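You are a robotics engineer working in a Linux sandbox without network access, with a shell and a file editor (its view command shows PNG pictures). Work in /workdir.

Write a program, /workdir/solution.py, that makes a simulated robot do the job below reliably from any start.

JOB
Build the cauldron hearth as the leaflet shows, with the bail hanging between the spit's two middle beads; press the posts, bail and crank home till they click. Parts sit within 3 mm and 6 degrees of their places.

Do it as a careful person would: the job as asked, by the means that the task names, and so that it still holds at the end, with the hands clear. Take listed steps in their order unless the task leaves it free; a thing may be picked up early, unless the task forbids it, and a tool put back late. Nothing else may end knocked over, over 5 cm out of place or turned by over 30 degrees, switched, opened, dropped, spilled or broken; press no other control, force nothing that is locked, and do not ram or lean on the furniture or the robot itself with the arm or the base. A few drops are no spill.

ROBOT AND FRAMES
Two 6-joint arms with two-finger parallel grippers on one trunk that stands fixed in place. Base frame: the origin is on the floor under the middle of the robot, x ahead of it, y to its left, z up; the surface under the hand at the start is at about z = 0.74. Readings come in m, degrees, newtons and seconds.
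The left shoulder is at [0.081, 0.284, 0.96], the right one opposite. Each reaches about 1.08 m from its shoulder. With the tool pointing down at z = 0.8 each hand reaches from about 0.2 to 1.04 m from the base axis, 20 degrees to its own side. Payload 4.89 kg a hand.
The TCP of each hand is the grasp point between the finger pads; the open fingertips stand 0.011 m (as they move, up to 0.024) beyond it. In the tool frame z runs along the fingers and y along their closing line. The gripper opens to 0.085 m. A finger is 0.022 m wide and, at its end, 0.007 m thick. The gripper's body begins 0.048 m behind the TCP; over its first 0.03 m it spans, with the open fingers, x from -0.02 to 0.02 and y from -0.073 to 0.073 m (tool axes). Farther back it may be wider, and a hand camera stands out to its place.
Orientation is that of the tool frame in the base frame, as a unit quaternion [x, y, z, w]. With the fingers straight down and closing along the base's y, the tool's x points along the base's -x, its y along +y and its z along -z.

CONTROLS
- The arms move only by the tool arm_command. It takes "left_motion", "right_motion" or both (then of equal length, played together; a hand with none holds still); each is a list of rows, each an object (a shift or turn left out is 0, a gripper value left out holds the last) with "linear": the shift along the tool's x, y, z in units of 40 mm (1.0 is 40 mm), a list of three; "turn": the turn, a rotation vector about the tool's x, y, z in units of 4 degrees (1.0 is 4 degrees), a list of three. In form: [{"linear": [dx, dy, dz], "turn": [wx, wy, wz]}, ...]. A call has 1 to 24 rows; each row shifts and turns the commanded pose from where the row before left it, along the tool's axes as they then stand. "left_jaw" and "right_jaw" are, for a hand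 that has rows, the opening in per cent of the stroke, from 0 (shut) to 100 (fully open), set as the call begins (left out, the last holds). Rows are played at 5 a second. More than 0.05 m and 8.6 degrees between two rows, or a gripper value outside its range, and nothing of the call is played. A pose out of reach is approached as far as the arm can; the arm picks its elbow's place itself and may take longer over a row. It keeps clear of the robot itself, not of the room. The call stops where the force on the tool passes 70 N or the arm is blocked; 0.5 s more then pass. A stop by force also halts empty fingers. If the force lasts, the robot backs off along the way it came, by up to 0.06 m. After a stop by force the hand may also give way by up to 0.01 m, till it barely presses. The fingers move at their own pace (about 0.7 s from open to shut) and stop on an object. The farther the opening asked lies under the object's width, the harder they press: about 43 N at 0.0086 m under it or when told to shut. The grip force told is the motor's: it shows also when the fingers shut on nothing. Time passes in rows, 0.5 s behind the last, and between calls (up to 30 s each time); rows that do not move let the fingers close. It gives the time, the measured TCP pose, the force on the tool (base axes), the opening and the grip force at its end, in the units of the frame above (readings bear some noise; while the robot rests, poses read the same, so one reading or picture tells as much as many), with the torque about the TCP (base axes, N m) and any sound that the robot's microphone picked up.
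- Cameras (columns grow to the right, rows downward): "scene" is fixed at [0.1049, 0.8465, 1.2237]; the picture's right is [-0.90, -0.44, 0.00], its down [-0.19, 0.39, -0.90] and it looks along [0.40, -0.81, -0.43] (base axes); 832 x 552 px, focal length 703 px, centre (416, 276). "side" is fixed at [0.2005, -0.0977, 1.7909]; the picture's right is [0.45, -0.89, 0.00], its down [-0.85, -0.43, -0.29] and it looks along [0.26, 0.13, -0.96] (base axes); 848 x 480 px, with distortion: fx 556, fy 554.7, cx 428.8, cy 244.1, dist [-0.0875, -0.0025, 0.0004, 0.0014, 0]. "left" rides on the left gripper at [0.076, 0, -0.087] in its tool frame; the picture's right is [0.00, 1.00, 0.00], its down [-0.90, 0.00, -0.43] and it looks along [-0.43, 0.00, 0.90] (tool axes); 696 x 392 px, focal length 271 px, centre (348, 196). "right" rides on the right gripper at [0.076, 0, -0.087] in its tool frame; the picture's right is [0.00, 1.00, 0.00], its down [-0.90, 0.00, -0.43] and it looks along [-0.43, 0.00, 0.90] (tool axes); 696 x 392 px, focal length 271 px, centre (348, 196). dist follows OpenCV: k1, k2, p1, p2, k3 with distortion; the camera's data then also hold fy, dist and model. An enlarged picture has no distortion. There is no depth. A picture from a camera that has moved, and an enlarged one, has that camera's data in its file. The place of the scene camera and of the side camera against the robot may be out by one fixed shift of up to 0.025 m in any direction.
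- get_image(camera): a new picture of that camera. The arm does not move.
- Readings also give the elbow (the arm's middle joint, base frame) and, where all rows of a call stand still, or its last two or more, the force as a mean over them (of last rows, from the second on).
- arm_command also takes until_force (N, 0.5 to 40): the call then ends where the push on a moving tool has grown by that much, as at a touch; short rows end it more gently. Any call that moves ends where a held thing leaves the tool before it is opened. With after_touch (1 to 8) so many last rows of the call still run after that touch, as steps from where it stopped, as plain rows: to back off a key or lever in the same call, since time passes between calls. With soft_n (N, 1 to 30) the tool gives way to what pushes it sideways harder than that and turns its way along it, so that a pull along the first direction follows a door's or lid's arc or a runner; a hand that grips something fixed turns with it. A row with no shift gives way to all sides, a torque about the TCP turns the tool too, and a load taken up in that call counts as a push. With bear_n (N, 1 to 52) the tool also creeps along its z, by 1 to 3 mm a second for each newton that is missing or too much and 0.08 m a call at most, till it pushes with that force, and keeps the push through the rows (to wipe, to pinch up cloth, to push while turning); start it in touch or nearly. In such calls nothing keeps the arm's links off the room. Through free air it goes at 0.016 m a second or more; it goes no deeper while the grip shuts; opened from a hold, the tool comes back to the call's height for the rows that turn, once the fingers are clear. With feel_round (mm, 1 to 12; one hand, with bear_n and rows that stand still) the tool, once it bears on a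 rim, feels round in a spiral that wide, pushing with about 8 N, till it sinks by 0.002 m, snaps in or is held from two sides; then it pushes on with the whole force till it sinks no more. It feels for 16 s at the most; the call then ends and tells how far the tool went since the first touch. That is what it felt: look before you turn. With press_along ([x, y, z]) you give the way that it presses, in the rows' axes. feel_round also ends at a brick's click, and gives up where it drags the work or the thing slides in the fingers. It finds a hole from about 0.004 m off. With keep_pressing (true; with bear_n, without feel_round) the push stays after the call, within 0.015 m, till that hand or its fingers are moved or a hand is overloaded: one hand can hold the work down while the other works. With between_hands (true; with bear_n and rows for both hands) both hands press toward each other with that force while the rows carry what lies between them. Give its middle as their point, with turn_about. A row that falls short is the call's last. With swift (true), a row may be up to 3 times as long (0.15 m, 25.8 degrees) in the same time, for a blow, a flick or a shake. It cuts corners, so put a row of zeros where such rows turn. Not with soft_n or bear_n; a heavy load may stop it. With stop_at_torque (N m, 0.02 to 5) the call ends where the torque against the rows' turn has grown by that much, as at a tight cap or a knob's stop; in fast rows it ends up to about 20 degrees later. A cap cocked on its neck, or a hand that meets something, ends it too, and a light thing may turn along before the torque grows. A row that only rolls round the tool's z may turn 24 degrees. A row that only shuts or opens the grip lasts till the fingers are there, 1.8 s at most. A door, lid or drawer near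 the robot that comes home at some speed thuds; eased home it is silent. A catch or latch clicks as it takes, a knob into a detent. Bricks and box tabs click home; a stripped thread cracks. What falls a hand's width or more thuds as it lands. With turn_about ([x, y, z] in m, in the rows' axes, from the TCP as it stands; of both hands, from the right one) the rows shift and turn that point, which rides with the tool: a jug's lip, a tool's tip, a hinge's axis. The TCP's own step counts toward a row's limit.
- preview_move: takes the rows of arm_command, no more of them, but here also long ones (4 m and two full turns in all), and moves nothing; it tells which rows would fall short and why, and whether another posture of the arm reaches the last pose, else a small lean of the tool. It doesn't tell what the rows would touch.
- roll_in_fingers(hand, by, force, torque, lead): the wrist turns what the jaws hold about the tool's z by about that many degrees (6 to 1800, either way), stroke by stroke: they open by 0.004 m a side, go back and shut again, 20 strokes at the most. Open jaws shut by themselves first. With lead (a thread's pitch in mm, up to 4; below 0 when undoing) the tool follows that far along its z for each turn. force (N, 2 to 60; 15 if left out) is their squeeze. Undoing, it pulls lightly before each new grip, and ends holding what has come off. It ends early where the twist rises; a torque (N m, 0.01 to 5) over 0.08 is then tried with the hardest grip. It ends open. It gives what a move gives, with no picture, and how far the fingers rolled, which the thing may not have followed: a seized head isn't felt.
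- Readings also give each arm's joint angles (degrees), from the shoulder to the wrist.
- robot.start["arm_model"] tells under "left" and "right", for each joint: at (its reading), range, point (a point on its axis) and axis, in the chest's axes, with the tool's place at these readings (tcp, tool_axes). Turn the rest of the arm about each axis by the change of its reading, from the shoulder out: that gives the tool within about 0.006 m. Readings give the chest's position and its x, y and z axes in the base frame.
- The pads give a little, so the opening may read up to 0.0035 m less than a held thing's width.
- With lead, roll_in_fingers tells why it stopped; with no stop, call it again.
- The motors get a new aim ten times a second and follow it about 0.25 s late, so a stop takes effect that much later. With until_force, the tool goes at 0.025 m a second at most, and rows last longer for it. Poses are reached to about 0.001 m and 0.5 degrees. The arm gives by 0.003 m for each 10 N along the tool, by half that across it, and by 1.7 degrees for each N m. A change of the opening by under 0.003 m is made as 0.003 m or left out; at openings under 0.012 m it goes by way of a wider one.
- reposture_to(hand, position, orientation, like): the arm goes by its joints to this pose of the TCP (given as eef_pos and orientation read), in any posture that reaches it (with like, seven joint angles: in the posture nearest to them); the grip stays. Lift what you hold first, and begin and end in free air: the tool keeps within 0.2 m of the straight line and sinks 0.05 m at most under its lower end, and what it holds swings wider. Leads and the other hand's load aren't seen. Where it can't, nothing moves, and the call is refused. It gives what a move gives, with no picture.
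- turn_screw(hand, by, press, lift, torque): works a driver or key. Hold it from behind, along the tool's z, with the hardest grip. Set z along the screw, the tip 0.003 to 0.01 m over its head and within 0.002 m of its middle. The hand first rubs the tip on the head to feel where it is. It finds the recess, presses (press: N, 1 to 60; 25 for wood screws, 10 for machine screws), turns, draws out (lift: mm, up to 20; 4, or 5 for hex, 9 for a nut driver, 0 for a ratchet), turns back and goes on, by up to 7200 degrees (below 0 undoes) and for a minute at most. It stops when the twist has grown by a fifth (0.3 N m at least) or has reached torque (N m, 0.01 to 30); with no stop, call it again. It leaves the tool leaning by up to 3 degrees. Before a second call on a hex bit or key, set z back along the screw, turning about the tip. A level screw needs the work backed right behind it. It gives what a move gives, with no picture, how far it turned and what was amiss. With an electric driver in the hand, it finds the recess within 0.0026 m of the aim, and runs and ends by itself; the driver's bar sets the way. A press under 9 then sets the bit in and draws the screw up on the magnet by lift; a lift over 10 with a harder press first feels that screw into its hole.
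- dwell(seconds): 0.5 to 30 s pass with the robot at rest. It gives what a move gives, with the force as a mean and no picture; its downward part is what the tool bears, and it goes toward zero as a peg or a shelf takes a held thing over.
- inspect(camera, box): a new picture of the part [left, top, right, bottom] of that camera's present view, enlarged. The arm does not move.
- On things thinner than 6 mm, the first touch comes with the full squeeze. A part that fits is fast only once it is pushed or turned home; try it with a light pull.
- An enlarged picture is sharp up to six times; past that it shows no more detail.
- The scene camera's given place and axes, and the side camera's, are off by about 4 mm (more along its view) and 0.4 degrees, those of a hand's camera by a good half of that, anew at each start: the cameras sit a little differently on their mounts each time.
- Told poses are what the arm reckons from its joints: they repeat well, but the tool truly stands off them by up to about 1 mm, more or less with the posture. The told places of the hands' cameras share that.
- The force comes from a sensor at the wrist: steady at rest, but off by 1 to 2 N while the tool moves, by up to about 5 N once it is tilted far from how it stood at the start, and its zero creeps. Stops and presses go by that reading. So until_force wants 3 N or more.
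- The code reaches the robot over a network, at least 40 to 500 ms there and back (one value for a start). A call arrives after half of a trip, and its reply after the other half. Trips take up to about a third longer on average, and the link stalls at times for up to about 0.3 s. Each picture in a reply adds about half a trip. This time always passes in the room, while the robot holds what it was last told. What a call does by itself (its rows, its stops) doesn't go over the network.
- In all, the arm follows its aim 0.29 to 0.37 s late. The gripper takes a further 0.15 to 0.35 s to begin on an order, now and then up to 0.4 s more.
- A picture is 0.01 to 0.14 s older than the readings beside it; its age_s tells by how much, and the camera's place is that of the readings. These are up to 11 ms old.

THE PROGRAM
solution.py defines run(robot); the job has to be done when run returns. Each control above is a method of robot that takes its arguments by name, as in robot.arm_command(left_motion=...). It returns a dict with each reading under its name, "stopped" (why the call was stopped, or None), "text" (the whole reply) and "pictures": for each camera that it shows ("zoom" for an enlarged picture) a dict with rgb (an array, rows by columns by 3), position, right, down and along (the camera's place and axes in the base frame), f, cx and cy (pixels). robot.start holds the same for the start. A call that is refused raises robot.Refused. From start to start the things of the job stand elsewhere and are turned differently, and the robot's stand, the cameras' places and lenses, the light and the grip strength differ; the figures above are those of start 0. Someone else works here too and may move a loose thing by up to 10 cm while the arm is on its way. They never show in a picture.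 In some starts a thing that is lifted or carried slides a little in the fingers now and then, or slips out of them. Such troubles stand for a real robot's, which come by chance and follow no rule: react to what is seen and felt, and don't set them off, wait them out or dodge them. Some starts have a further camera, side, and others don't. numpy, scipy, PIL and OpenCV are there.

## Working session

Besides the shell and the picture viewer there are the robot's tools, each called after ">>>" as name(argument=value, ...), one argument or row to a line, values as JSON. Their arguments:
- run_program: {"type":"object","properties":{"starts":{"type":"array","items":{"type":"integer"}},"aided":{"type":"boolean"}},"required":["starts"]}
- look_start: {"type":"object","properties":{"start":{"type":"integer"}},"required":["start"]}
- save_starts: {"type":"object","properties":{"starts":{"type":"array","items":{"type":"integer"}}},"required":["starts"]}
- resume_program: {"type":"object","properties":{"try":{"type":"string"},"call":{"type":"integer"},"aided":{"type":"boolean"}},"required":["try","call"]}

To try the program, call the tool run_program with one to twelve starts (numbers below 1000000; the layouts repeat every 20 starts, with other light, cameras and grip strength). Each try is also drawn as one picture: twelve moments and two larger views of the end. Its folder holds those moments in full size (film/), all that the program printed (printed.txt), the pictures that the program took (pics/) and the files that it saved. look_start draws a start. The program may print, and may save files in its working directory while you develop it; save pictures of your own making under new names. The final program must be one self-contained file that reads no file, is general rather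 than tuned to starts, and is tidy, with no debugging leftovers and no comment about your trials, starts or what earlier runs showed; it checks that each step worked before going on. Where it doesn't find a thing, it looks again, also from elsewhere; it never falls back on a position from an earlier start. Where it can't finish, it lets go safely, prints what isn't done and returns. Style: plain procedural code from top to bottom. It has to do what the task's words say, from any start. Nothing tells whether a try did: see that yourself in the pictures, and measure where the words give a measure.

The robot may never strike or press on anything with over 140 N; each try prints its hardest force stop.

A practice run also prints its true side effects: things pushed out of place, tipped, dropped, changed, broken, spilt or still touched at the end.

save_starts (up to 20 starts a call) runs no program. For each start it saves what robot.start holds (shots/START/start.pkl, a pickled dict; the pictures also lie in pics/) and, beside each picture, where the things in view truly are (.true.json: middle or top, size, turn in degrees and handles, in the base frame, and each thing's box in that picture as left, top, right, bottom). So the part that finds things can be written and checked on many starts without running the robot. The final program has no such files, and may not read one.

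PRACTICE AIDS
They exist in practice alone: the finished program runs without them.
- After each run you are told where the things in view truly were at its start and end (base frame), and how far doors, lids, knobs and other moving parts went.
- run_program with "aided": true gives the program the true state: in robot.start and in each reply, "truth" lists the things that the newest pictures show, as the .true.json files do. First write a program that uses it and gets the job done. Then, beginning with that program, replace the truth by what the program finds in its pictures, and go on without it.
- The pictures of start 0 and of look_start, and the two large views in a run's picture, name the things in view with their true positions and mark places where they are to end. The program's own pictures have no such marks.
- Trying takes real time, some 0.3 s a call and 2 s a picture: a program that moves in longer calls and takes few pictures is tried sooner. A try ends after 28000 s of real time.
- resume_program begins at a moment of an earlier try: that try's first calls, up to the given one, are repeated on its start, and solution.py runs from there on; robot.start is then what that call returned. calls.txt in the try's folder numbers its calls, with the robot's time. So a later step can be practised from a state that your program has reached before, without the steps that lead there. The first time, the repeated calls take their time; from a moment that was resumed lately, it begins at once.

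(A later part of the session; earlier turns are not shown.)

```bash
cd /workdir/dev/src; cat 85_spit.py 90_main.py; cat ../devlog.py ../mk ../mks ../eR.py ../ck.py ../st.py ../ed.py
```

```text
# ---------------------------------------------------------------- the spit and what goes on it

AXLE = frame([0, 0, 0.13165], -Y, Z)
TIP = 108 * MM
HUBS = {'big gear': (14.5, 10.8, 8), 'little gear': (14.5, 10.4, 8), 'crank': (11, 14, 5)}


def named(name):
    return next(thing for thing in THINGS if thing['name'] == name)


def stand():
    """The base with its posts."""
    return [ROOM['base']] + [thing for thing in THINGS if thing['name'] == 'post']


def threading(hand, cauldron, pose):
    """The spit's pose in the cauldron's frame once it is through the bail, if the cauldron is at this pose. Or None."""
    boxes, around = hand_boxes(hand['width'], 0), obstacles(carried(hand) + family(cauldron))
    load, ways = apply(hand['grip'], KINDS['spit']['cloud']), []
    for side in (1, -1):
        goal = frame([0, 0, 0.0735], side * Y, Z)
        tools = [pose @ goal @ at(0, 0, z) @ inv(hand['grip']) for z in range(0, 106, 15)]
        if min(min(clearance(T, boxes, around, load)) for T in tools) > 5 * MM:
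            joints = [joints_for(hand, T) for T in tools]
            if all(j is not None for j in joints):
                ways.append((abs(joints[0][5] - hand['joints'][5]), side, goal))
    return min(ways)[2] if ways else None


def hook(hand, cauldron):
    """Puts the held spit through the bail and lifts the cauldron with it."""
    hosts = family(cauldron)
    if threading(hand, cauldron, cauldron['pose']) is None:
        places = [P for P in free_places(cauldron, Z) if threading(hand, cauldron, P) is not None]
        if not places:
            raise Trouble('there is no room to put the spit through the bail')
        put_down(take(cauldron, places, [other(hand)]), places)
        park(other(hand))
    goal = threading(hand, cauldron, cauldron['pose'])
    if goal is None:
        raise Trouble('the cauldron does not stand handy for the spit')
    travel(hand, at(0, 0, 35) @ cauldron['pose'] @ goal @ inv(hand['grip']))
    T = measure(hand, hosts, cloud_of(cauldron)) @ goal
    outside = T @ at(0, 0, 100) @ inv(hand['grip'])
    travel(hand, outside)
    try:
        carry(hand, line(hand, T @ inv(hand['grip']), 0.008))
        T = measure(hand, hosts, cloud_of(cauldron)) @ goal @ inv(hand['grip'])
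        settle(hand, T)
        carry(hand, line(hand, at(0, 0, 15.6) @ T, 0.002))
        cauldron['on'] = hand['load']
        carry(hand, line(hand, at(0, 0, 22) @ T, 0.002))
        seen = measure(hand, hosts, cloud_of(cauldron))
        if abs((inv(hand['pose'] @ hand['grip']) @ seen @ at(0, 0, 93))[2, 3]) > 3.5 * MM:
            raise Trouble('the bail does not hang between the middle beads')
    except Trouble:
        sweep(hand, line(hand, raised(hand['aim'], outside[2, 3]), 0.003))
        sweep(hand, line(hand, outside, 0.008))
        move_thing(cauldron, laid(cauldron['kind'], cauldron['pose']))
        cauldron['on'] = None
        raise
    carry(hand, line(hand, at(0, 0, 40) @ T, 0.003))


def hang(spit, cauldron):
    """Lays the spit in the forks with the cauldron on it, and sees that both sit right."""
    base = ROOM['base']
    hand = take(spit, [base['pose'] @ AXLE], list(HANDS.values()))
    if not cauldron['on']:
        hook(hand, cauldron)
    T = line_up(hand, stand(), AXLE, 0.016 * Z)
    touch(hand, at(0, 0, 0.5) @ T, 3, MM)
    log('down', tw(T, hand['pose']), DEV['text'])
    let_go(hand, base, base['pose'] @ AXLE, 0.045 * Z)
    hanging = [base['pose'] @ at(0, 0, 42.5) @ spin for spin in alike('cauldron')]
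    move_thing(cauldron, min(hanging, key=lambda P: length(twist_between(P, cauldron['pose']))))
    for thing in (cauldron, spit):
        error = misplacement(hand, thing, stand())
        if error is None:
            thing['on'] = None
        if error is None or length(error[:3]) > 3 * MM or thing is cauldron and length(error[3:]) > np.radians(6):
            raise Trouble(f'the {thing["name"]} is not in its place')


def push_along(hand, T, click):
    """Pushes the load along the spit till the tool is at T or it clicks, while the other hand holds the spit in place.

    Gives how far it went.
    """
    holder, spit = other(hand), named('spit')['pose']
    out = spit[:3, 2]
    behind = frame(apply(spit, [0, 0, -0.03]), 0.84 * out - Z, -out) @ shift(0, 0, 7 * MM - fingertip(3 * MM))
    travel(holder, at(0, 0, 40) @ behind, loosened(0))
    if not touch(holder, behind, 6, 4 * MM):
        set_jaw(holder, 0)
    if abs(holder['width'] - 3.3 * MM) > 1.5 * MM:
        raise Trouble('the spit cannot be held')
    move_both(hand, hand['aim'], holder['aim'])
    start, stay, rest = hand['pose'], holder['pose'], hand['force']
    way = -out * np.sign(short_of(hand, T, out))
    STATE['clicked'] = False
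    for _ in range(40):
        error, drift = (T - hand['pose'])[:3, 3], (stay - holder['pose'])[:3, 3]
        gap, force = (error - drift) @ way, (rest - hand['force']) @ way
        log('  push', round(gap / MM, 1), np.round((error - (error @ out) * out) / MM, 1), np.round(drift / MM, 1), round(force, 1), STATE['clicked'])
        if gap < 0.4 * MM or force > 52 or click and STATE['clicked']:
            break
        step = 0.6 * (error - (error @ out) * out) + min(gap, 2 * MM) * way
        move_both(hand, shift(step) @ hand['aim'], shift(0.6 * drift) @ holder['aim'])
    move_both(hand, shift((hand['pose'] - hand['aim'])[:3, 3]) @ hand['aim'], stay)
    hand['load']['home'] = STATE['clicked'] or force > 52
    set_jaw(holder, loosened(0))
    sweep(holder, line(holder, at(0, 0, 40) @ holder['aim']))
    park(holder)
    return abs(short_of(hand, start, out))


def start_on(hand, thing, goal, click):
    """Brings a part to the tip of the spit, threads it and pushes it on."""
    base, spit = ROOM['base'], named('spit')
    hosts = stand() + [spit] + [part for part in THINGS if part['on'] is spit and part['name'] in HUBS]
    axle, out, way = inv(base['pose']) @ spit['pose'], spit['pose'][:3, 2], TIP - goal[2, 3]
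    goals = [axle @ goal @ turn(Z, a) for a in (range(-45, 46, 15) if click else range(0, 360, 15))]
    take(thing, [base['pose'] @ goal for goal in goals], [hand])
    goal = goals[choose(hand, [base['pose'] @ goal for goal in goals])]
    T = line_up(hand, hosts, goal, (way + 2 * MM) * out)
    outside = hand['aim']
    carry(hand, line(hand, shift((way - 6 * MM) * out) @ T, MM))
    thing.update(on=spit, home=False)
    short = (inv(measure(hand, hosts, round_about(thing['pose'])) @ goal) @ hand['pose'] @ hand['grip'])[2, 3]
    log('threaded', round((way - short) / MM, 1))
    if short > way - 3 * MM or push_along(hand, shift(-(short + 4 * MM * click) * out) @ hand['pose'], click) < 1.5 * MM:
        sweep(hand, line(hand, shift(0.01 * out) @ outside, 2 * MM))
        thing['on'] = None
        raise Trouble(f'the {thing["name"]} does not go onto the spit')
    let_go(hand, spit, base['pose'] @ goal, 0.04 * (-hand['aim'][:3, 2] if click else out))


def grip_hub(hand, thing):
    """Grips a part that is on the spit by its hub: a gear from above, the crank along its arm."""
    (along, width, depth), pose = np.multiply(HUBS[thing['name']], MM), thing['pose']
    ways = [(pose @ turn(Z, a))[:3, 0] for a in (0, 20, -20)] if thing['name'] == 'crank' else [-Z]
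    tools = [frame(apply(pose, [0, 0, along]), way, side * pose[:3, 2]) @ shift(0, 0, depth - fingertip(width))
             for way in ways for side in (1, -1)]
    k = best_of(hand, [(T, -0.045 * T[:3, 2]) for T in tools], hand_boxes(width, 8 * MM), obstacles([thing, named('spit')]))[1]
    if k is None:
        raise Trouble(f'the hub of the {thing["name"]} is out of reach')
    travel(hand, tools[k] @ at(0, 0, -45), width + 8 * MM)
    if not touch(hand, tools[k], 5, 4 * MM):
        set_jaw(hand, 0)
    log('hub', hand['width'], hand['force'])
    if abs(hand['width'] - width) > 2 * MM:
        raise Trouble(f'the hub of the {thing["name"]} cannot be gripped')
    hand.update(load=thing, grip=inv(tools[k]) @ pose, gripping=hand['width'], origin=(thing['kind'], pose))


def look_down(hand):
    """Goes above the spit's long end and finds the base, and how far the spit has shifted along the forks."""
    base, spit = ROOM['base'], named('spit')
    travel(hand, at(0, 0, 65) @ base['pose'] @ shift(apply(AXLE, [0, 0, 0.085])) @ DOWN, 0.07)
    move_thing(spit, base['pose'] @ AXLE)
    error = misplacement(hand, spit, stand())
    if error is None or length(error[:3]) > 4 * MM:
        raise Trouble('the spit does not lie in the forks')
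    move_thing(spit, spit['pose'] @ shift(0, 0, error[:3] @ spit['pose'][:3, 2]))


def slide_on(name, seat, click=False):
    """Pushes a part onto the spit, to so many mm from its middle. One that clicks is the crank: its arm is to hang down."""
    hand, spit, thing = HANDS['right'], named('spit'), named(name)
    goal = at(0, 0, seat) @ turn(Z, 180)
    if not thing['on']:
        start_on(hand, thing, goal, click)
    changes = [turn(Z, a) for a in range(20, 360, 20)] if click else [at(0, 0, z) for z in (-5, 5, 10, 15, 20, 25)]
    for _ in range(5):
        look_down(hand)
        error = misplacement(hand, thing, [spit], changes)
        if error is None:
            thing['on'] = None
            raise Trouble(f'the {name} is not on the spit')
        seen = inv(spit['pose'] @ goal) @ nudged(thing['pose'], error)
        short, roll, out = seen[2, 3], heading(seen[:3, 0]) * click, spit['pose'][:3, 2]
        thing['pose'] = spit['pose'] @ goal @ shift(0, 0, short) @ turn(Z, roll)
        home = thing['home'] and short < 2.5 * MM if click else -2.5 * MM < short < 1.3 * MM
        log('ON SPIT', name, round(short / MM, 1), round(roll, 1), home)
        if home and abs(roll) < 3:
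            return
        grip_hub(hand, thing)
        if not home:
            push_along(hand, shift(-(short + 4 * MM * click) * out) @ hand['pose'], click)
        sweep(hand, [spit['pose'] @ turn(Z, -a) @ inv(spit['pose']) @ hand['aim']
                     for a in np.linspace(0, roll, int(abs(roll) / 4) + 2)])
        let_go(hand, spit, spit['pose'] @ goal, -0.04 * hand['aim'][:3, 2])
    raise Trouble(f'the {name} does not come to its place on the spit')


# ---------------------------------------------------------------- the job

def get_clear(hand, keep):
    """Takes a hand out of the way. What it still holds is kept or else put down on the mat."""
    play(hand, [hand['aim']])
    thing = hand['load']
    if thing and hand['width'] < 0.5 * hand['gripping']:
        for part in family(thing):
            part['on'] = None if part['name'] in (thing['name'], 'cauldron') else part['on']
        thing['kind'], hand['load'] = hand['origin'][0], None
        move_thing(thing, hand['origin'][1])
    elif thing and thing['on']:
        hand['load'] = None
    if not hand['load']:
        set_jaw(hand, min(STROKE, loosened(hand['width'])))
    if hand['pose'][2, 3] < HIGH - 0.04:
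        sweep(hand, line(hand, shift(0.04 * (Z if hand['load'] else way_out(hand['aim']))) @ hand['aim'], 0.008))
    if hand['load'] and not keep:
        entry = thing['kind']
        put_down(hand, [place for up in entry['rests'] for place in free_places(thing, up)])
    park(hand)


def attempt(step, *details):
    """Does a step. After a mishap it clears the hands, looks where everything is and tries again."""
    for tries_left in range(4, -1, -1):
        try:
            return step(*details)
        except Trouble as trouble:
            log('TROUBLE', trouble, traceback.format_exc().split('\n')[-5:-2])
            if not tries_left:
                raise
            print(f'Trying again, as {trouble}.')
        for hand in HANDS.values():
            get_clear(hand, tries_left != 2)
        look_round()


def leaflet():
    """The steps in the leaflet's order: what each is called, the function that does it and its arguments."""
    base, cauldron = ROOM['base'], named('cauldron')
    seats = [('light', base, at(0, 0, -5), 5)]
    seats += [('stone', base, at(*peg), 7) for peg in PEGS['stone']]
    seats += [('headstone', base, at(48, -72) @ turn(Z, 90), 9.5)]
    seats += [(name, base, at(*peg), 7) for name in ('broom', 'pumpkin') for peg in PEGS[name]]
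    seats += [('post', base, at(0, y), 9.5, True) for y in (72, -72)]
    seats += [('plug', cauldron, at(0, 0, 11.5) @ turn(Z, 30), 35.5), ('bail', cauldron, at(0, 0, 31.5), 6.5, True)]
    places = [('big gear', 76), ('little gear', 87), ('crank', 98, True)]
    return ([(seat[0], fit_in, *seat) for seat in seats] + [('spit with the cauldron', hang, named('spit'), cauldron)]
            + [(place[0], slide_on, *place) for place in places])


def run(robot):
    robot = Counted(robot)  # DEV
    connect(robot)
    steps = [('the whole hearth',)]
    try:
        survey()
        steps = leaflet()
        checkpoint('survey')
        while steps:
            log('STEP', steps[0][0])
            attempt(*steps[0][1:])
            steps.pop(0)
            checkpoint(f's{18 - len(steps)}')
        print('The hearth is built.')
    except Trouble as trouble:
        print(f'Stopped, as {trouble}. Not done: {", ".join(step[0] for step in steps)}.')
    for hand in HANDS.values() if 'leaflet' in ROOM and 'base' in ROOM else ():
        try:
            get_clear(hand, False)
        except Trouble as trouble:
            print(f'The {hand["name"]} hand is not clear, as {trouble}.')

import pickle, time, traceback
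np.set_printoptions(precision=3, suppress=True, linewidth=220)
DEV = dict(raw=True, n=0, t0=time.time(), file=None, time=0)
def log(*a):
    if DEV['file'] is None: DEV['file'] = open('log.txt', 'w')
    print(f'[{DEV["time"]:.0f}s c{DEV.get("calls", 0)}]', *a, file=DEV['file'], flush=True)
def text(reply):
    known = ('left_', 'right_', 'chest', 'time_s', 'left joints', 'right joints')
    return ' / '.join(l for l in reply['text'].split('\n') if not l.startswith(known)).replace("the force on the tool changed by as much as was asked; the commanded pose now lies on the row's line, as far along as the tool got", 'touch')
def keep(name, view, **extra):
    pickle.dump(dict(view, lab=None, camera=dict(cast=view['camera'].get('cast'), correction=view['camera']['correction']), **extra), open(name + '.pkl', 'wb'))
    return view
def snap(name, views, bodies):
    ims = []
    if not views: return
    for view in views:
        im = (255 * (view['rgb'][..., ::-1] / 255.) ** 0.75).astype(np.uint8).copy()
        for k, b in enumerate(bodies):
            loc, _ = outline(view, b['form'], b['pose'], [(o['form'], o['pose']) for o in bodies if o is not b], count=300)
            for u, v in project(view, apply(b['pose'], loc))[0]:
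                cv2.circle(im, (int(round(u)), int(round(v))), 1, [(255, 0, 0), (255, 0, 255), (0, 160, 0), (255, 255, 0)][k % 4], -1)
        if im.shape[0] != 392: im = cv2.resize(im, None, fx=392 / im.shape[0], fy=392 / im.shape[0], interpolation=cv2.INTER_AREA)
        ims.append(im)
    DEV['n'] += 1
    tag = f'{DEV["n"]:03d}_{name.replace(" ", "")}'
    cv2.imwrite(tag + '.jpg', np.hstack(ims), [cv2.IMWRITE_JPEG_QUALITY, 88])
    if DEV.get('raw'):
        pickle.dump(dict(views=[dict(v, lab=None, camera=dict(cast=v['camera'].get('cast'))) for v in views], poses=[b['pose'] for b in bodies],
                         hands={n: {k: h[k] for k in ('pose', 'width')} for n, h in HANDS.items()}), open(tag + '.pkl', 'wb'))
class Counted:
    def __init__(self, robot): self.r, self.start, self.Refused = robot, robot.start, robot.Refused
    def __getattr__(self, name):
        def call(**kw):
            reply = getattr(self.r, name)(**kw)
            DEV['text'] = text(reply) if name == 'arm_command' else ''
            DEV['grip'] = (reply.get('left_gripper_force'), reply.get('right_gripper_force'))
            DEV['calls'] = DEV.get('calls', 0) + 1; DEV['time'] = reply.get('time_s', DEV['time'])
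            if reply.get('stopped') and 'changed by as much' not in reply['stopped']: log('   STOP', text(reply))
            elif name == 'arm_command' and ('heard' in reply['text'] or 'sound' in reply['text'] or 'click' in reply['text'] or 'thud' in reply['text']): log('   SOUND', text(reply), [k for k in reply if not k.startswith(('left', 'right', 'chest'))])
            return reply
        return call
def tw(A, B): return np.round(twist_between(A, B) * np.array([1e3] * 3 + [57.3] * 3), 1)
def checkpoint(tag):
    cams = {n: dict(c, first=dict(c['first'], camera=None, lab=None, rgb=c['first']['rgb'].shape)) for n, c in CAMERAS.items()}
    room = dict(ROOM, holders=[np.float32(h) for h in ROOM['holders']])
    with open(f'state_{tag}.pkl', 'wb') as f:
        p = pickle.Pickler(f); p.persistent_id = lambda o: next((n for n, e in all_kinds().items() if e is o), None) if type(o) is dict else None
        p.dump(dict(calls=DEV.get('calls', 0), ROOM=room, THINGS=THINGS, HANDS=HANDS, CAMERAS=cams, clicked=STATE.get('clicked')))
    log('CHECKPOINT', tag)
def restore(blob, robot):
    import base64, zlib
    import io
    u = pickle.Unpickler(io.BytesIO(zlib.decompress(base64.b64decode(blob)))); u.persistent_load = lambda n: all_kinds()[n]
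    s = u.load(); STATE['clicked'] = s['clicked']
    STATE['robot'] = robot
    ROOM.update(s['ROOM']); THINGS.extend(s['THINGS']); HANDS.update(s['HANDS']); CAMERAS.update(s['CAMERAS'])
    for c in CAMERAS.values(): c['first'].update(rgb=np.zeros(c['first']['rgb'], np.uint8), camera=c)
    DEV['calls'] = s['calls']
def all_kinds(): return dict(KINDS, **{n + '_bare': e['bare'] for n, e in KINDS.items() if 'bare' in e})
#!/bin/bash
cd /workdir/dev; cat src/*.py devlog.py "$@" > ../solution.py; python3 -c "import ast;ast.parse(open('/workdir/solution.py').read())" && python3 -m pyflakes ../solution.py 2>/dev/null; wc -l ../solution.py
#!/bin/bash
# mks RUN TAG FIRST [LAST]: resume build that does the steps FIRST..LAST
cd /workdir/dev; echo "FIRST, LAST = $3, ${4:-None}" > /tmp/fl.py; ./mkr $1 $2 "/tmp/fl.py eR.py"
def run(robot):
    DEV['raw'] = True
    restore(BLOB, Counted(robot))
    try:
        steps = leaflet()[FIRST:LAST]
        for k, step in enumerate(steps):
            log('STEP', step[0])
            attempt(*step[1:])
            checkpoint(f's{FIRST + k + 1}')
        for hand in HANDS.values(): get_clear(hand, False)
    except Exception:
        log(traceback.format_exc()); print(traceback.format_exc()[-200:])
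import sys, zlib, base64; sys.path.insert(0,'/workdir/dev')
from util import *
def boot(g, run, tag):
    load_src(g); exec(open('/workdir/dev/devlog.py').read(), g)
    g['log'] = lambda *a: print(*a); g['snap'] = lambda *a: None
    g['restore'](base64.b64encode(zlib.compress(open(f'/workdir/runs/{run}/state_{tag}.pkl','rb').read())), None)
import sys,glob,cv2,numpy as np
run=sys.argv[1]; ims=[]
for n in sys.argv[2:]:
    r=run
    if ':' in n: r,n=n.split(':')
    ims.append(cv2.imread(glob.glob(f'/workdir/runs/{r}/{int(n):03d}_*.jpg')[0]))
W=max(i.shape[1] for i in ims)
cv2.imwrite('/tmp/a.png',np.vstack([np.pad(i,((0,2),(0,W-i.shape[1]),(0,0))) for i in ims]))
def sub(path, a, b, n=1):
    path='/workdir/dev/src/'+path
    s=open(path).read(); assert s.count(a)>=1,(path,a); open(path,'w').write(s.replace(a,b) if n==0 else s.replace(a,b,n))
```

```bash
cd /workdir/runs; cut -c1-220 022_start10/log.txt | head -70
```

```text
[102s c56] CHECKPOINT survey
[102s c56] STEP light
[145s c63] refit light 0.76 0.68 moved [-0.249  0.691  0.043] tilt 0.2 1
[148s c64] grip light left cost 1.4 tilt 0 [0.399 0.102 0.775]
[154s c68] closed 0.0353 [0.47 0.38 0.83] [ 0.08  -0.155  0.457]
[163s c74] measure_ light [0.77 0.73] [0.92 0.92] part [-0.7 -0.  -0.6  0.2  0.2 -0. ] host [-0.6  0.7 -0.1 -0.  -0.1 -0. ]
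[165s c77] measure_ light [0.79 0.78] [0.87 0.89] part [-0.4 -0.   0.4 -0.1  0.1  0.4] host [-0.2  0.   0.1  0.  -0.1  0. ]
[170s c79] in [ 0.4 -0.3  0.5  0.  -0.1 -0. ] [-0.4 -0.5  1.2]
[173s c83] sits_ light [0.67 0.7 ] [0.96 0.97] part [ 0.9 -0.4  0.3  0.1 -0.4  1.5] host [ 0.4 -0.2  0.2  0.  -0.1 -0. ]
[173s c83] SITS light [ 0.5 -0.2  0.1  0.1 -0.3  1.5]
[173s c83] CHECKPOINT s1
[173s c83] STEP stone
[179s c87] refit stone 0.66 0.59 moved [-0.846  1.508  0.006] tilt 0.0 15
[188s c90] grip stone left cost 0.89 tilt 12 [0.557 0.135 0.774]
[194s c94] closed 0.0217 [ 0.2  -1.59  0.54] [-0.308  0.736 -0.065]
[200s c98] measure_ stone [0.85 0.93] [0.96 0.98] part [-0.6  0.   0.1  1.   5.9  0.3] host [ 0.2  0.1  0.2 -0.  -0.1  0. ]
[205s c103] measure_ stone [0.81 0.64] [0.98 0.97] part [-0.1  0.1  0.2  1.   1.4 -0.2] host [-0.1  0.1  0.3 -0.  -0.1  0. ]
[210s c106] in [-0.4  0.   1.1  0.   0.2  0.2] [ 0.  -1.5  1.3]
[212s c107] bear 10 [-0.  -0.2 -0.4  0.   0.1  0.2] [-0.46 -0.8   7.77] 
[216s c111] sits_ stone [0.74 0.56] [0.98 0.97] part [-0.  -0.1  0.1  0.3  4.  -4.5] host [ 0.1  0.   0.  -0.  -0.1 -0. ]
[216s c111] SITS stone [-0.1 -0.1  0.   0.3  4.1 -4.4]
[216s c111] CHECKPOINT s2
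[216s c111] STEP stone
[227s c118] refit stone 0.59 0.72 moved [-1.33   1.544  0.014] tilt 0.0 15
[233s c119] grip stone left cost 0.4 tilt 0 [0.46  0.241 0.773]
[239s c123] closed 0.0217 [ 0.22 -0.71  0.53] [-0.172  0.301 -0.129]
[250s c128] measure_ stone [0.87 0.73] [0.98 0.97] part [ 0.3 -0.6  0.3 -1.1 -0.4  0.3] host [ 0.  -0.6 -0.1  0.  -0.1 -0. ]
[254s c133] measure_ stone [0.86 0.59] [0.97 0.96] part [0.1 0.2 0.1 0.3 0.6 1. ] host [ 0.1  0.1 -0.1  0.  -0.1 -0. ]
[259s c135] in [ 0.2 -0.1  0.3 -0.1 -0.2  0. ] [-0.3  0.3  0.6]
[263s c139] sits_ stone [0.91 0.87] [0.97 0.97] part [ 0.7 -0.6 -0.1 -1.6 -3.6  0.8] host [ 0.1 -0.2 -0.2  0.  -0.1  0. ]
[263s c139] SITS stone [ 0.6 -0.4  0.1 -1.7 -3.6  0.7]
[263s c139] CHECKPOINT s3
[263s c139] STEP stone
[273s c146] refit stone 0.62 0.75 moved [0.27  1.882 0.001] tilt 0.0 15
[278s c147] grip stone left cost 0.32 tilt 0 [0.4   0.204 0.773]
[285s c151] closed 0.0217 [ 0.16 -0.63  0.68] [ 0.123 -0.412 -0.134]
[290s c155] measure_ stone [0.9] [0.96 0.96] part [-1.   0.9  0.   3.7  7.3  0.9] host [-0.1  0.7 -0.3  0.  -0.1  0. ]
[295s c160] measure_ stone [0.89] [0.92 0.94] part [-0.8 -0.   0.7  2.   4.1 -0.3] host [ 0.2 -0.5 -0.4  0.  -0.1  0. ]
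[300s c165] measure_ stone [0.88 0.97] [0.92 0.94] part [-0.4  0.4  0.3  1.4  2.3  0.3] host [-0.1  0.2 -0.2  0.  -0.1  0. ]
[303s c167] in [-0.2 -0.1  9.1 -0.3  0.2  0.2] [-0.9 -0.3  1.1]
[306s c169]   leaned [ 0.2  0.3  8.8 -1.1  3.6 -0.2]
[310s c170] worked [-0.3  0.4  6.6  0.2  0.2  0.3] [-2.3  1.4  3.4] 
[314s c175] measure_ stone [0.92] [0.96 0.96] part [-1.6  0.6  0.7  1.3  3.3 -0.1] host [-0.  -0.1  0.1 -0.  -0.1 -0. ]
[319s c180] measure_ stone [0.86] [0.91 0.93] part [-0.3  0.7  0.5  0.1  1.4 -0. ] host [ 0.3  0.1  0.1 -0.1 -0.1 -0. ]
[325s c184] in [ 0.   0.7  9.3  0.2 -0.1  0.2] [-0.3 -1.1  0.9]
[328s c186]   leaned [-0.4 -0.8  9.5  1.2 -3.6  0.2]
[332s c187] worked [-0.2 -0.5  9.4 -0.  -0.2 -0.5] [-1.3 -0.8  5.9] 
[335s c191] measure_ stone [0.96] [0.95 0.96] part [-0.7 -0.1  0.1 -0.5  1.4  1.2] host [-0.3 -0.1  0.1 -0.1 -0.1 -0. ]
[337s c194] measure_ stone [0.88] [0.88 0.92] part [ 0.  -0.1  0.  -0.8  0.7  0.9] host [ 0.2 -0.   0.2 -0.1 -0.1  0. ]
[343s c198] in [-0.   0.1  9.3 -0.2 -0.  -0.1] [ 0.2 -1.7  1.2]
[346s c200]   leaned [-0.3  0.5  9.4 -3.5 -1.5  0.1]
[350s c201] worked [-0.4  1.   9.5 -0.2  0.   0.2] [-1.1  1.7  6. ] 
[353s c205] measure_ stone [0.97] [0.95 0.95] part [-0.3  0.  -0.2 -0.5  0.5  0.9] host [ 0.  -0.1  0.1 -0.1 -0.1 -0. ]
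[355s c208] measure_ stone [0.85 0.97] [0.85 0.92] part [-0.1  0.   0.6 -0.8  0.8  0.7] host [ 0.1 -0.1  0.1 -0.  -0.1  0. ]
[358s c210] in [ 0.2 -0.2 10.   0.2 -0.2  0.2] [ 0.8 -1.6  0.9]
[361s c212]   leaned [ 0.   0.2  9.9  3.8  1.7 -0.2]
[366s c213] worked [ 0.2  0.1  9.8  0.2 -0.2 -0. ] [ 0.6 -0.8  6.2] 
[367s c214] TROUBLE the stone does not go in ['    return step(*details)', '  File "solution.py", line 1566, in fit_in', "    raise Trouble(f'the {name} does not go in')"]
[419s c249] refit pumpkin 0.88 0.65 moved [ 0.037 -0.036  0.157] tilt 16.6 1
[419s c249] refit pumpkin 0.75 0.46 moved [-0.104 -0.051  0.003] tilt 0.1 1
[419s c249] refit plug 0.63 0.58 moved [-0.077 -0.073  0.001] tilt 0.2 15
[419s c249] refit cauldron 0.84 0.56 moved [ 0.322 -0.151 -0.007] tilt 0.0 1
[419s c249] refit spit 0.77 0.72 moved [-0.    -0.202  0.023] tilt 90.0 1
[419s c249] refit broom 0.89 0.57 moved [0.056 0.021 0.004] tilt 0.2 1
[419s c249] refit post 0.87 0.53 moved [ 0.141  0.015 -0.025] tilt 0.1 1
[419s c249] refit post 0.77 0.6 moved [-0.016 -0.089  0.002] tilt 0.1 1
[419s c249] refit bail 0.8 0.68 moved [-0.237 -0.138 -0.006] tilt 0.5 1
[419s c249] refit big gear 0.92 0.56 moved [ 0.043 -0.185 -0.011] tilt 0.1 1
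[419s c249] refit crank 0.82 0.77 moved [-0.037 -0.149 -0.007] tilt 90.0 1
[419s c249] refit headstone 0.85 0.66 moved [ 0.049 -0.163  0.006] tilt 0.1 1
```

```bash
cd /workdir/runs; cut -c1-220 022_start11/log.txt | head -90
```

```text
[93s c51] CHECKPOINT survey
[93s c51] STEP light
[132s c55] refit light 0.9 0.38 moved [-0.279  0.106  0.298] tilt 14.6 1
[134s c56] grip light left cost 1.55 tilt 15 [0.394 0.269 0.771]
[142s c60] closed 0.036 [-0.22 -1.08  1.25] [ 0.304 -0.341  0.677]
[152s c67] measure_ light [0.77 0.84] [0.89 0.93] part [-0.   0.1 -1.3  0.2 -0.5  0.7] host [-0.4 -0.6 -0.4  0.  -0.   0. ]
[154s c70] measure_ light [0.77 0.76] [0.85 0.93] part [-0.1  0.4  0.2 -0.   0.1  1.1] host [ 0.   0.  -0.1  0.  -0.   0. ]
[159s c72] in [ 0.3 -0.2  0.1  0.2 -0.1  0. ] [ 0.  -0.7  0.7]
[162s c76] sits_ light [0.67 0.75] [0.95 0.95] part [ 0.5 -0.2 -0.  -0.1 -0.3  0.8] host [ 0.   0.2 -0.1  0.  -0.  -0. ]
[162s c76] SITS light [ 0.4 -0.4  0.  -0.1 -0.3  0.8]
[162s c76] CHECKPOINT s1
[162s c76] STEP stone
[172s c83] refit stone 0.58 0.75 moved [ 0.886 -1.632 -0.003] tilt 0.0 15
[177s c84] grip stone left cost 0.04 tilt 0 [0.535 0.208 0.772]
[184s c88] closed 0.0216 [ 0.01 -1.22  0.71] [-0.051 -0.434  0.752]
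[190s c92] measure_ stone [0.92 0.95] [0.96 0.94] part [-0.2  0.1 -1.2 -0.2  1.3 -0. ] host [ 0.2 -0.  -0.2  0.  -0.  -0. ]
[194s c97] measure_ stone [0.9  0.78] [0.96 0.93] part [-0.  -0.1  0.4 -1.   0.7 -0.6] host [-0.1  0.  -0.   0.  -0.  -0. ]
[198s c99] in [-0.2 -0.1  0.3 -0.3 -0.1 -0.1] [ 0.2 -0.4  1.5]
[202s c103] sits_ stone [0.86 0.53] [0.96 0.94] part [-0.3 -0.2 -0.4  0.7  3.6  0.7] host [-0.   0.  -0.3  0.  -0.   0. ]
[202s c103] SITS stone [-0.3 -0.2 -0.1  0.7  3.6  0.6]
[202s c103] CHECKPOINT s2
[202s c103] STEP stone
[212s c109] refit stone 0.54 0.75 moved [ 1.123 -0.501  0.002] tilt 0.0 15
[217s c110] grip stone left cost 0.36 tilt 0 [0.634 0.301 0.772]
[224s c114] closed 0.0211 [-0.75 -0.7   0.72] [ 0.013  0.774 -1.152]
[236s c122] measure_ stone [0.88 0.74] [0.98 0.95] part [ 0.9  0.6  0.5  5.1 -4.   1.5] host [ 0.3 -0.1 -0.2  0.  -0.  -0. ]
[241s c127] measure_ stone [0.83 0.78] [0.97 0.94] part [ 0.4 -0.1  0.1 -0.  -2.1 -0.9] host [-0.1 -0.  -0.3  0.  -0.   0. ]
[247s c130] in [ 0.5  0.2  1.1  0.1 -0.4 -0.2] [ 0.1 -0.5  0.7]
[249s c131] bear 10 [ 0.4 -0.2  0.6 -0.  -0.6 -0.1] [-1.38 -0.44  8.45] 
[252s c135] sits_ stone [0.78 0.8 ] [0.97 0.93] part [ 1.  -0.3 -0.4  2.2 -4.9 -1.2] host [ 0.1 -0.2 -0.2  0.  -0.   0. ]
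[252s c135] SITS stone [ 0.9 -0.1 -0.2  2.2 -4.9 -1.2]
[252s c135] CHECKPOINT s3
[252s c135] STEP stone
[260s c139] refit stone 0.64 0.55 moved [-0.427  1.365  0.001] tilt 0.0 15
[265s c140] grip stone left cost 0.29 tilt 0 [0.592 0.327 0.772]
[272s c144] closed 0.0216 [-0.34 -0.77  0.93] [ 0.479 -0.359 -0.347]
[278s c148] measure_ stone [0.89 0.86] [0.95 0.95] part [-0.1  0.5  0.1  1.7  1.6  0.5] host [-0.5  0.4 -0.2  0.  -0.1 -0. ]
[282s c153] measure_ stone [0.89 0.8 ] [0.91 0.94] part [ 0.3 -0.1 -0.2 -1.  -0.7  0.5] host [ 0.4 -0.3 -0.5  0.  -0.1 -0. ]
[288s c156] in [ 0.3 -0.2  5.1  0.1 -0.1 -0. ] [-0.1 -1.3  0.6]
[291s c158]   leaned [ 1.   0.5  5.4 -0.8  3.7  0. ]
[296s c159] worked [ 0.3  0.1  0.  -0.6  0.1 -0. ] [ 0.7 -1.7  4.7] 
[300s c163] sits_ stone [0.81 0.72] [0.92 0.94] part [ 0.1  0.1 -0.5  0.2  0.4  0.5] host [-0.1 -0.1 -0.5  0.  -0.1  0. ]
[300s c163] SITS stone [0.1 0.2 0.1 0.1 0.4 0.5]
[300s c163] CHECKPOINT s4
[300s c163] STEP stone
[310s c170] refit stone 0.74 0.63 moved [-0.095 -0.822  1.31 ] tilt 14.2 1
[313s c171] grip stone left cost 0.63 tilt 14 [0.444 0.342 0.771]
[319s c175] closed 0.0224 [-0.35 -1.29  0.51] [ 0.076 -0.5   -0.559]
[327s c179] measure_ stone [0.79 0.96] [0.92 0.92] part [-1.4 -1.   3.8  5.3 -2.9 -1.1] host [-0.  -0.1 -0.3 -0.  -0.1 -0. ]
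[332s c184] measure_ stone [0.79 0.9 ] [0.92 0.93] part [ 0.7  0.5  0.3  2.6 -0.8  0.1] host [ 0.1 -0.1 -0.4 -0.  -0.1 -0. ]
[338s c188] in [ 0.4 -0.1  9.3 -0.  -0.2 -0.4] [-1.4 -0.2  0.6]
[340s c190]   leaned [-0.2  0.2 10.6 -3.7 -0.   0.4]
[345s c191] worked [-0.1 -0.2  7.8 -0.6  0.2 -0.4] [-3.7  0.3  4.8] 
[349s c196] measure_ stone [0.86 0.82] [0.93 0.93] part [ 0.2  0.3  0.7  2.3 -1.4  0.2] host [-0.  -0.6 -0.3 -0.  -0.   0.1]
[352s c200] measure_ stone [0.88 0.2 ] [0.93 0.93] part [ 1.5  1.5 -3.   6.6 -5.6  0.2] host [-0.  -0.3 -0.2  0.  -0.   0. ]
[356s c204] measure_ stone [0.83 0.57] [0.85 0.93] part [ 1.2  0.9 -1.5  2.6 -2.6  0.6] host [-0.2 -0.3 -0.2  0.  -0.1  0. ]
[362s c208] in [0.5 0.7 9.1 0.  0.1 0.1] [-0.2  0.1  0.1]
[365s c210]   leaned [ 0.3 -0.4  9.1  4.5  0.1 -0.1]
[369s c211] worked [ 0.7 -1.4  9.8 -0.5 -0.1 -0.1] [2.9 0.2 4.7] 
[375s c217] measure_ stone [0.89 0.93] [0.9  0.93] part [ -1.3  -1.3  -0.  -12.6  11.5   1.1] host [-0.4 -0.7 -0.2  0.  -0.1  0. ]
[380s c222] measure_ stone [0.86 0.94] [0.87 0.93] part [-1.6 -1.   4.7  9.  -7.5  0.5] host [ 0.1  0.3 -0.4 -0.  -0.1 -0. ]
[384s c227] measure_ stone [0.9  0.78] [0.84 0.91] part [ 0.3 -0.3 -1.3 -0.6  3.   0.8] host [-0.5 -1.4 -0.2  0.  -0.1  0.2]
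[389s c232] measure_ stone [0.92 0.71] [0.95 0.91] part [-0.2  0.5 -0.1  0.8 -0.8 -0.6] host [-0.5 -0.7 -0.3 -0.  -0.1  0.1]
[395s c236] in [-0.   0.4 10.6 -0.1  0.3 -0.1] [0.7 0.  0.5]
[398s c238]   leaned [-0.1  0.4 10.1  0.5 -4.  -0.1]
[402s c239] worked [-1.  -0.6  7.3 -0.2 -0.3  0.1] [-0.9  1.9  6.2] 
[408s c245] measure_ stone [0.89 0.9 ] [0.85 0.89] part [ 0.6  0.2 -3.2 -7.9  7.2 -0.2] host [-1.5 -1.9 -0.3  0.  -0.1  0.2]
[412s c250] measure_ stone [0.84 0.84] [0.93 0.92] part [-1.8 -0.6  4.6  8.5 -6.6  1.5] host [ 0.4  0.5 -0.4 -0.  -0.1 -0.1]
[417s c255] measure_ stone [0.89 0.78] [0.93 0.91] part [ 0.8  0.6 -1.8  2.  -1.6 -0.1] host [-0.1 -0.5 -0.4  0.  -0.1  0.1]
[422s c260] measure_ stone [0.9  0.75] [0.89 0.91] part [-0.4 -0.3 -0.1 -0.7  0.9 -0.6] host [-0.4 -1.1 -0.1 -0.  -0.1  0.2]
[425s c262] in [ 0.3 -0.1 10.2 -0.3  0.1  0.1] [-0.1 -0.3 -0.2]
[428s c264]   leaned [ 0.7 -0.3 10.8 -0.2  3.9  0.2]
[432s c265] worked [ 1.3  0.5  9.3  0.3  0.  -0.3] [2.1 3.8 4.9] 
[434s c266] TROUBLE the stone does not go in ['    return step(*details)', '  File "solution.py", line 1566, in fit_in', "    raise Trouble(f'the {name} does not go in')"]
[481s c298] refit pumpkin 0.87 0.56 moved [-0.229 -0.217  0.019] tilt 0.1 1
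[481s c298] refit pumpkin 0.8 0.53 moved [ 0.114 -0.151  0.005] tilt 0.1 1
[481s c298] refit plug 0.65 0.5 moved [ 0.217 -0.289  0.004] tilt 0.1 15
[481s c298] refit cauldron 0.81 0.57 moved [ 0.108 -0.247  0.014] tilt 0.1 1
[481s c298] refit spit 0.8 0.69 moved [-0.084 -0.075 -0.025] tilt 89.9 1
[481s c298] refit broom 0.89 0.57 moved [-0.068 -0.118  0.012] tilt 0.1 1
[481s c298] refit post 0.79 0.59 moved [-0.062 -0.062 -0.002] tilt 0.1 1
[481s c298] refit post 0.79 0.47 moved [ 0.509 -0.212  0.01 ] tilt 0.0 1
[481s c298] refit bail 0.8 0.67 moved [-0.147 -0.254 -0.002] tilt 0.4 1
[481s c298] refit big gear 0.87 0.7 moved [-0.025 -0.163  0.236] tilt 1.3 1
[481s c298] refit crank 0.76 0.59 moved [ 0.069 -0.159  0.142] tilt 91.7 1
[481s c298] refit headstone 0.79 0.66 moved [-0.064 -0.02  -0.002] tilt 0.3 1
[481s c298] refit little gear 0.82 0.73 moved [ 0.053 -0.212  0.01 ] tilt 0.0 1
[481s c298] refit stone 0.75 0.63 moved [-0.627 -0.187  0.808] tilt 15.0 1
[481s c298] TROUBLE the stone is not held in a way that lets it be put in its place ['                 ~~~~~~^^^^^^^^^^^^^^^^^^^^^^^^^^^^^^^^^^^^^^^^^^^^^^^', '  File "solution.py", line 1409, in choose', '    raise Trou
[540s c327] refit pumpkin 0.85 0.58 moved [0.197 0.248 0.003] tilt 0.1 1
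```

```bash
cd /workdir; ls runs/022_start10 | grep jpg | head -30 | tr '\n' ' '; python3 dev/st.py 022_start10 13 14 15 16
```

```text
001_refit_light.jpg 002_measure_light.jpg 003_measure_light.jpg 004_sits_light.jpg 005_refit_stone.jpg 006_measure_stone.jpg 007_measure_stone.jpg 008_sits_stone.jpg 009_refit_stone.jpg 010_measure_stone.jpg 011_measure_stone.jpg 012_sits_stone.jpg 013_refit_stone.jpg 014_measure_stone.jpg 015_measure_stone.jpg 016_measure_stone.jpg 017_measure_stone.jpg 018_measure_stone.jpg 019_measure_stone.jpg 020_measure_stone.jpg 021_measure_stone.jpg 022_measure_stone.jpg 
```

View /tmp/a.png

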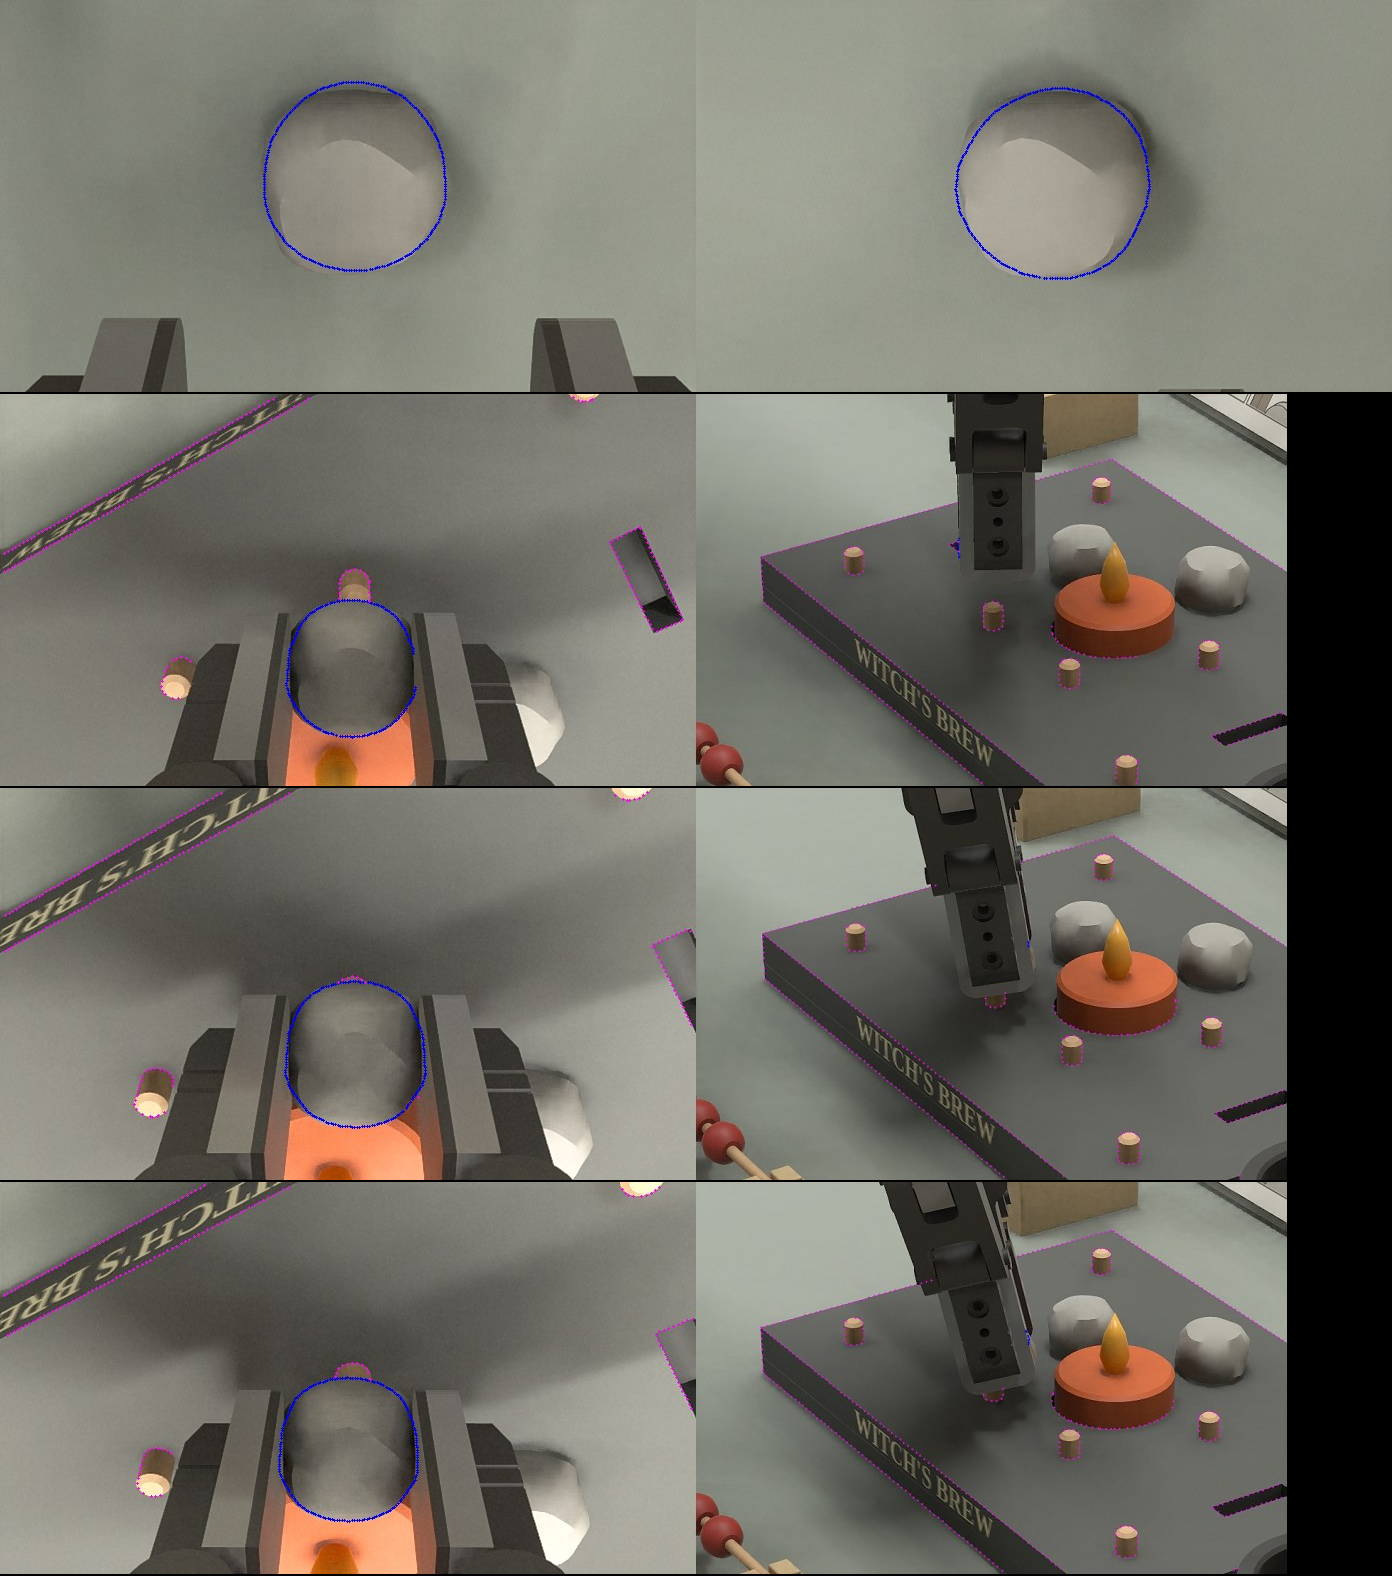

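```bash
cd /workdir; grep -l feel_round dev/*.py dev/old/*/* 2>/dev/null; grep -n feel_round dev/e*.py | cut -c1-200; grep -h -i "felt\|feel" runs/*/log.txt runs/*/printed.txt 2>/dev/null | cut -c1-330 | head -20
```

```text
dev/old/src_013/80_steps.py
[323s c163] feel [ 1.76 -0.85 27.96] [ 0.03 -0.59  7.62] the right tool went since the first touch: [0.001, -0.0011, -0.005]
[387s c193] feel [-0.1  -2.44 10.98] [ 0.35 -0.5   7.94] the right tool went since the first touch: [0.0008, -0.0024, 0.0]
[315s c170] feel [ 0.26 -0.64 28.24] [0.15 0.19 7.92] the right tool went since the first touch: [0.0003, -0.0006, -0.0051]
[380s c202] feel [ 0.46 -2.28  8.51] [ 0.2  -0.52  7.86] the right tool went since the first touch: [0.001, -0.0021, 0.0001]
[204s c111] feel [ 1.06 -0.12  1.4 ] [-0.46  0.3   6.82] the left tool went since the first touch: [0.0005, -0.0003, -0.0063] / stopped in row 6 (left hand): it sank and bears again, or is held from two sides; the commanded pose is now the measured one
[316s c177] feel [ 0.66 -1.08 28.21] [0.6  0.1  7.98] the right tool went since the first touch: [0.0004, -0.0017, -0.0049]
[370s c206] feel [-0.64 -2.53 10.94] [ 0.66 -0.17  8.15] the right tool went since the first touch: [0.0004, -0.0027, 0.0001]
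[215s c102] feel [ 4.1  0.6  1.2 -0.2  0.4  0.2] [ 0.31 -0.82  7.21] the right tool went since the first touch: [0.0037, 0.0005, -0.0086] / stopped in row 6 (right hand): it sank and bears again, or is held from two sides; the commanded pose is now the measured one
[206s c73] feel [ 2.9  0.8  9.3 -0.1  0.2 -0.7] [-0.91  0.26  7.88] the left tool went since the first touch: [0.0031, 0.0004, -0.0004]
[312s c122] feel [ 1.5 -1.8  1.   0.6 -0.6 -1.1] [-0.28  0.34  7.93] the right tool went since the first touch: [0.0004, -0.0018, -0.0005]
[186s c75] feel [-1.2 -1.6 -0.4  0.8 -0.4 -0.1] [-0.08  0.75  7.87] the left tool went since the first touch: [-0.0015, -0.0011, -0.0099] / heard: snap / stopped in row 6 (left hand): it sank and bears again, or is held from two sides; the commanded pose is now the measured one
[258s c107] feel [ 3.2  0.3  5.2  0.   0.2 -0.9] [0.08 0.4  8.13] the right tool went since the first touch: [0.0033, 0.0001, -0.0044]
```

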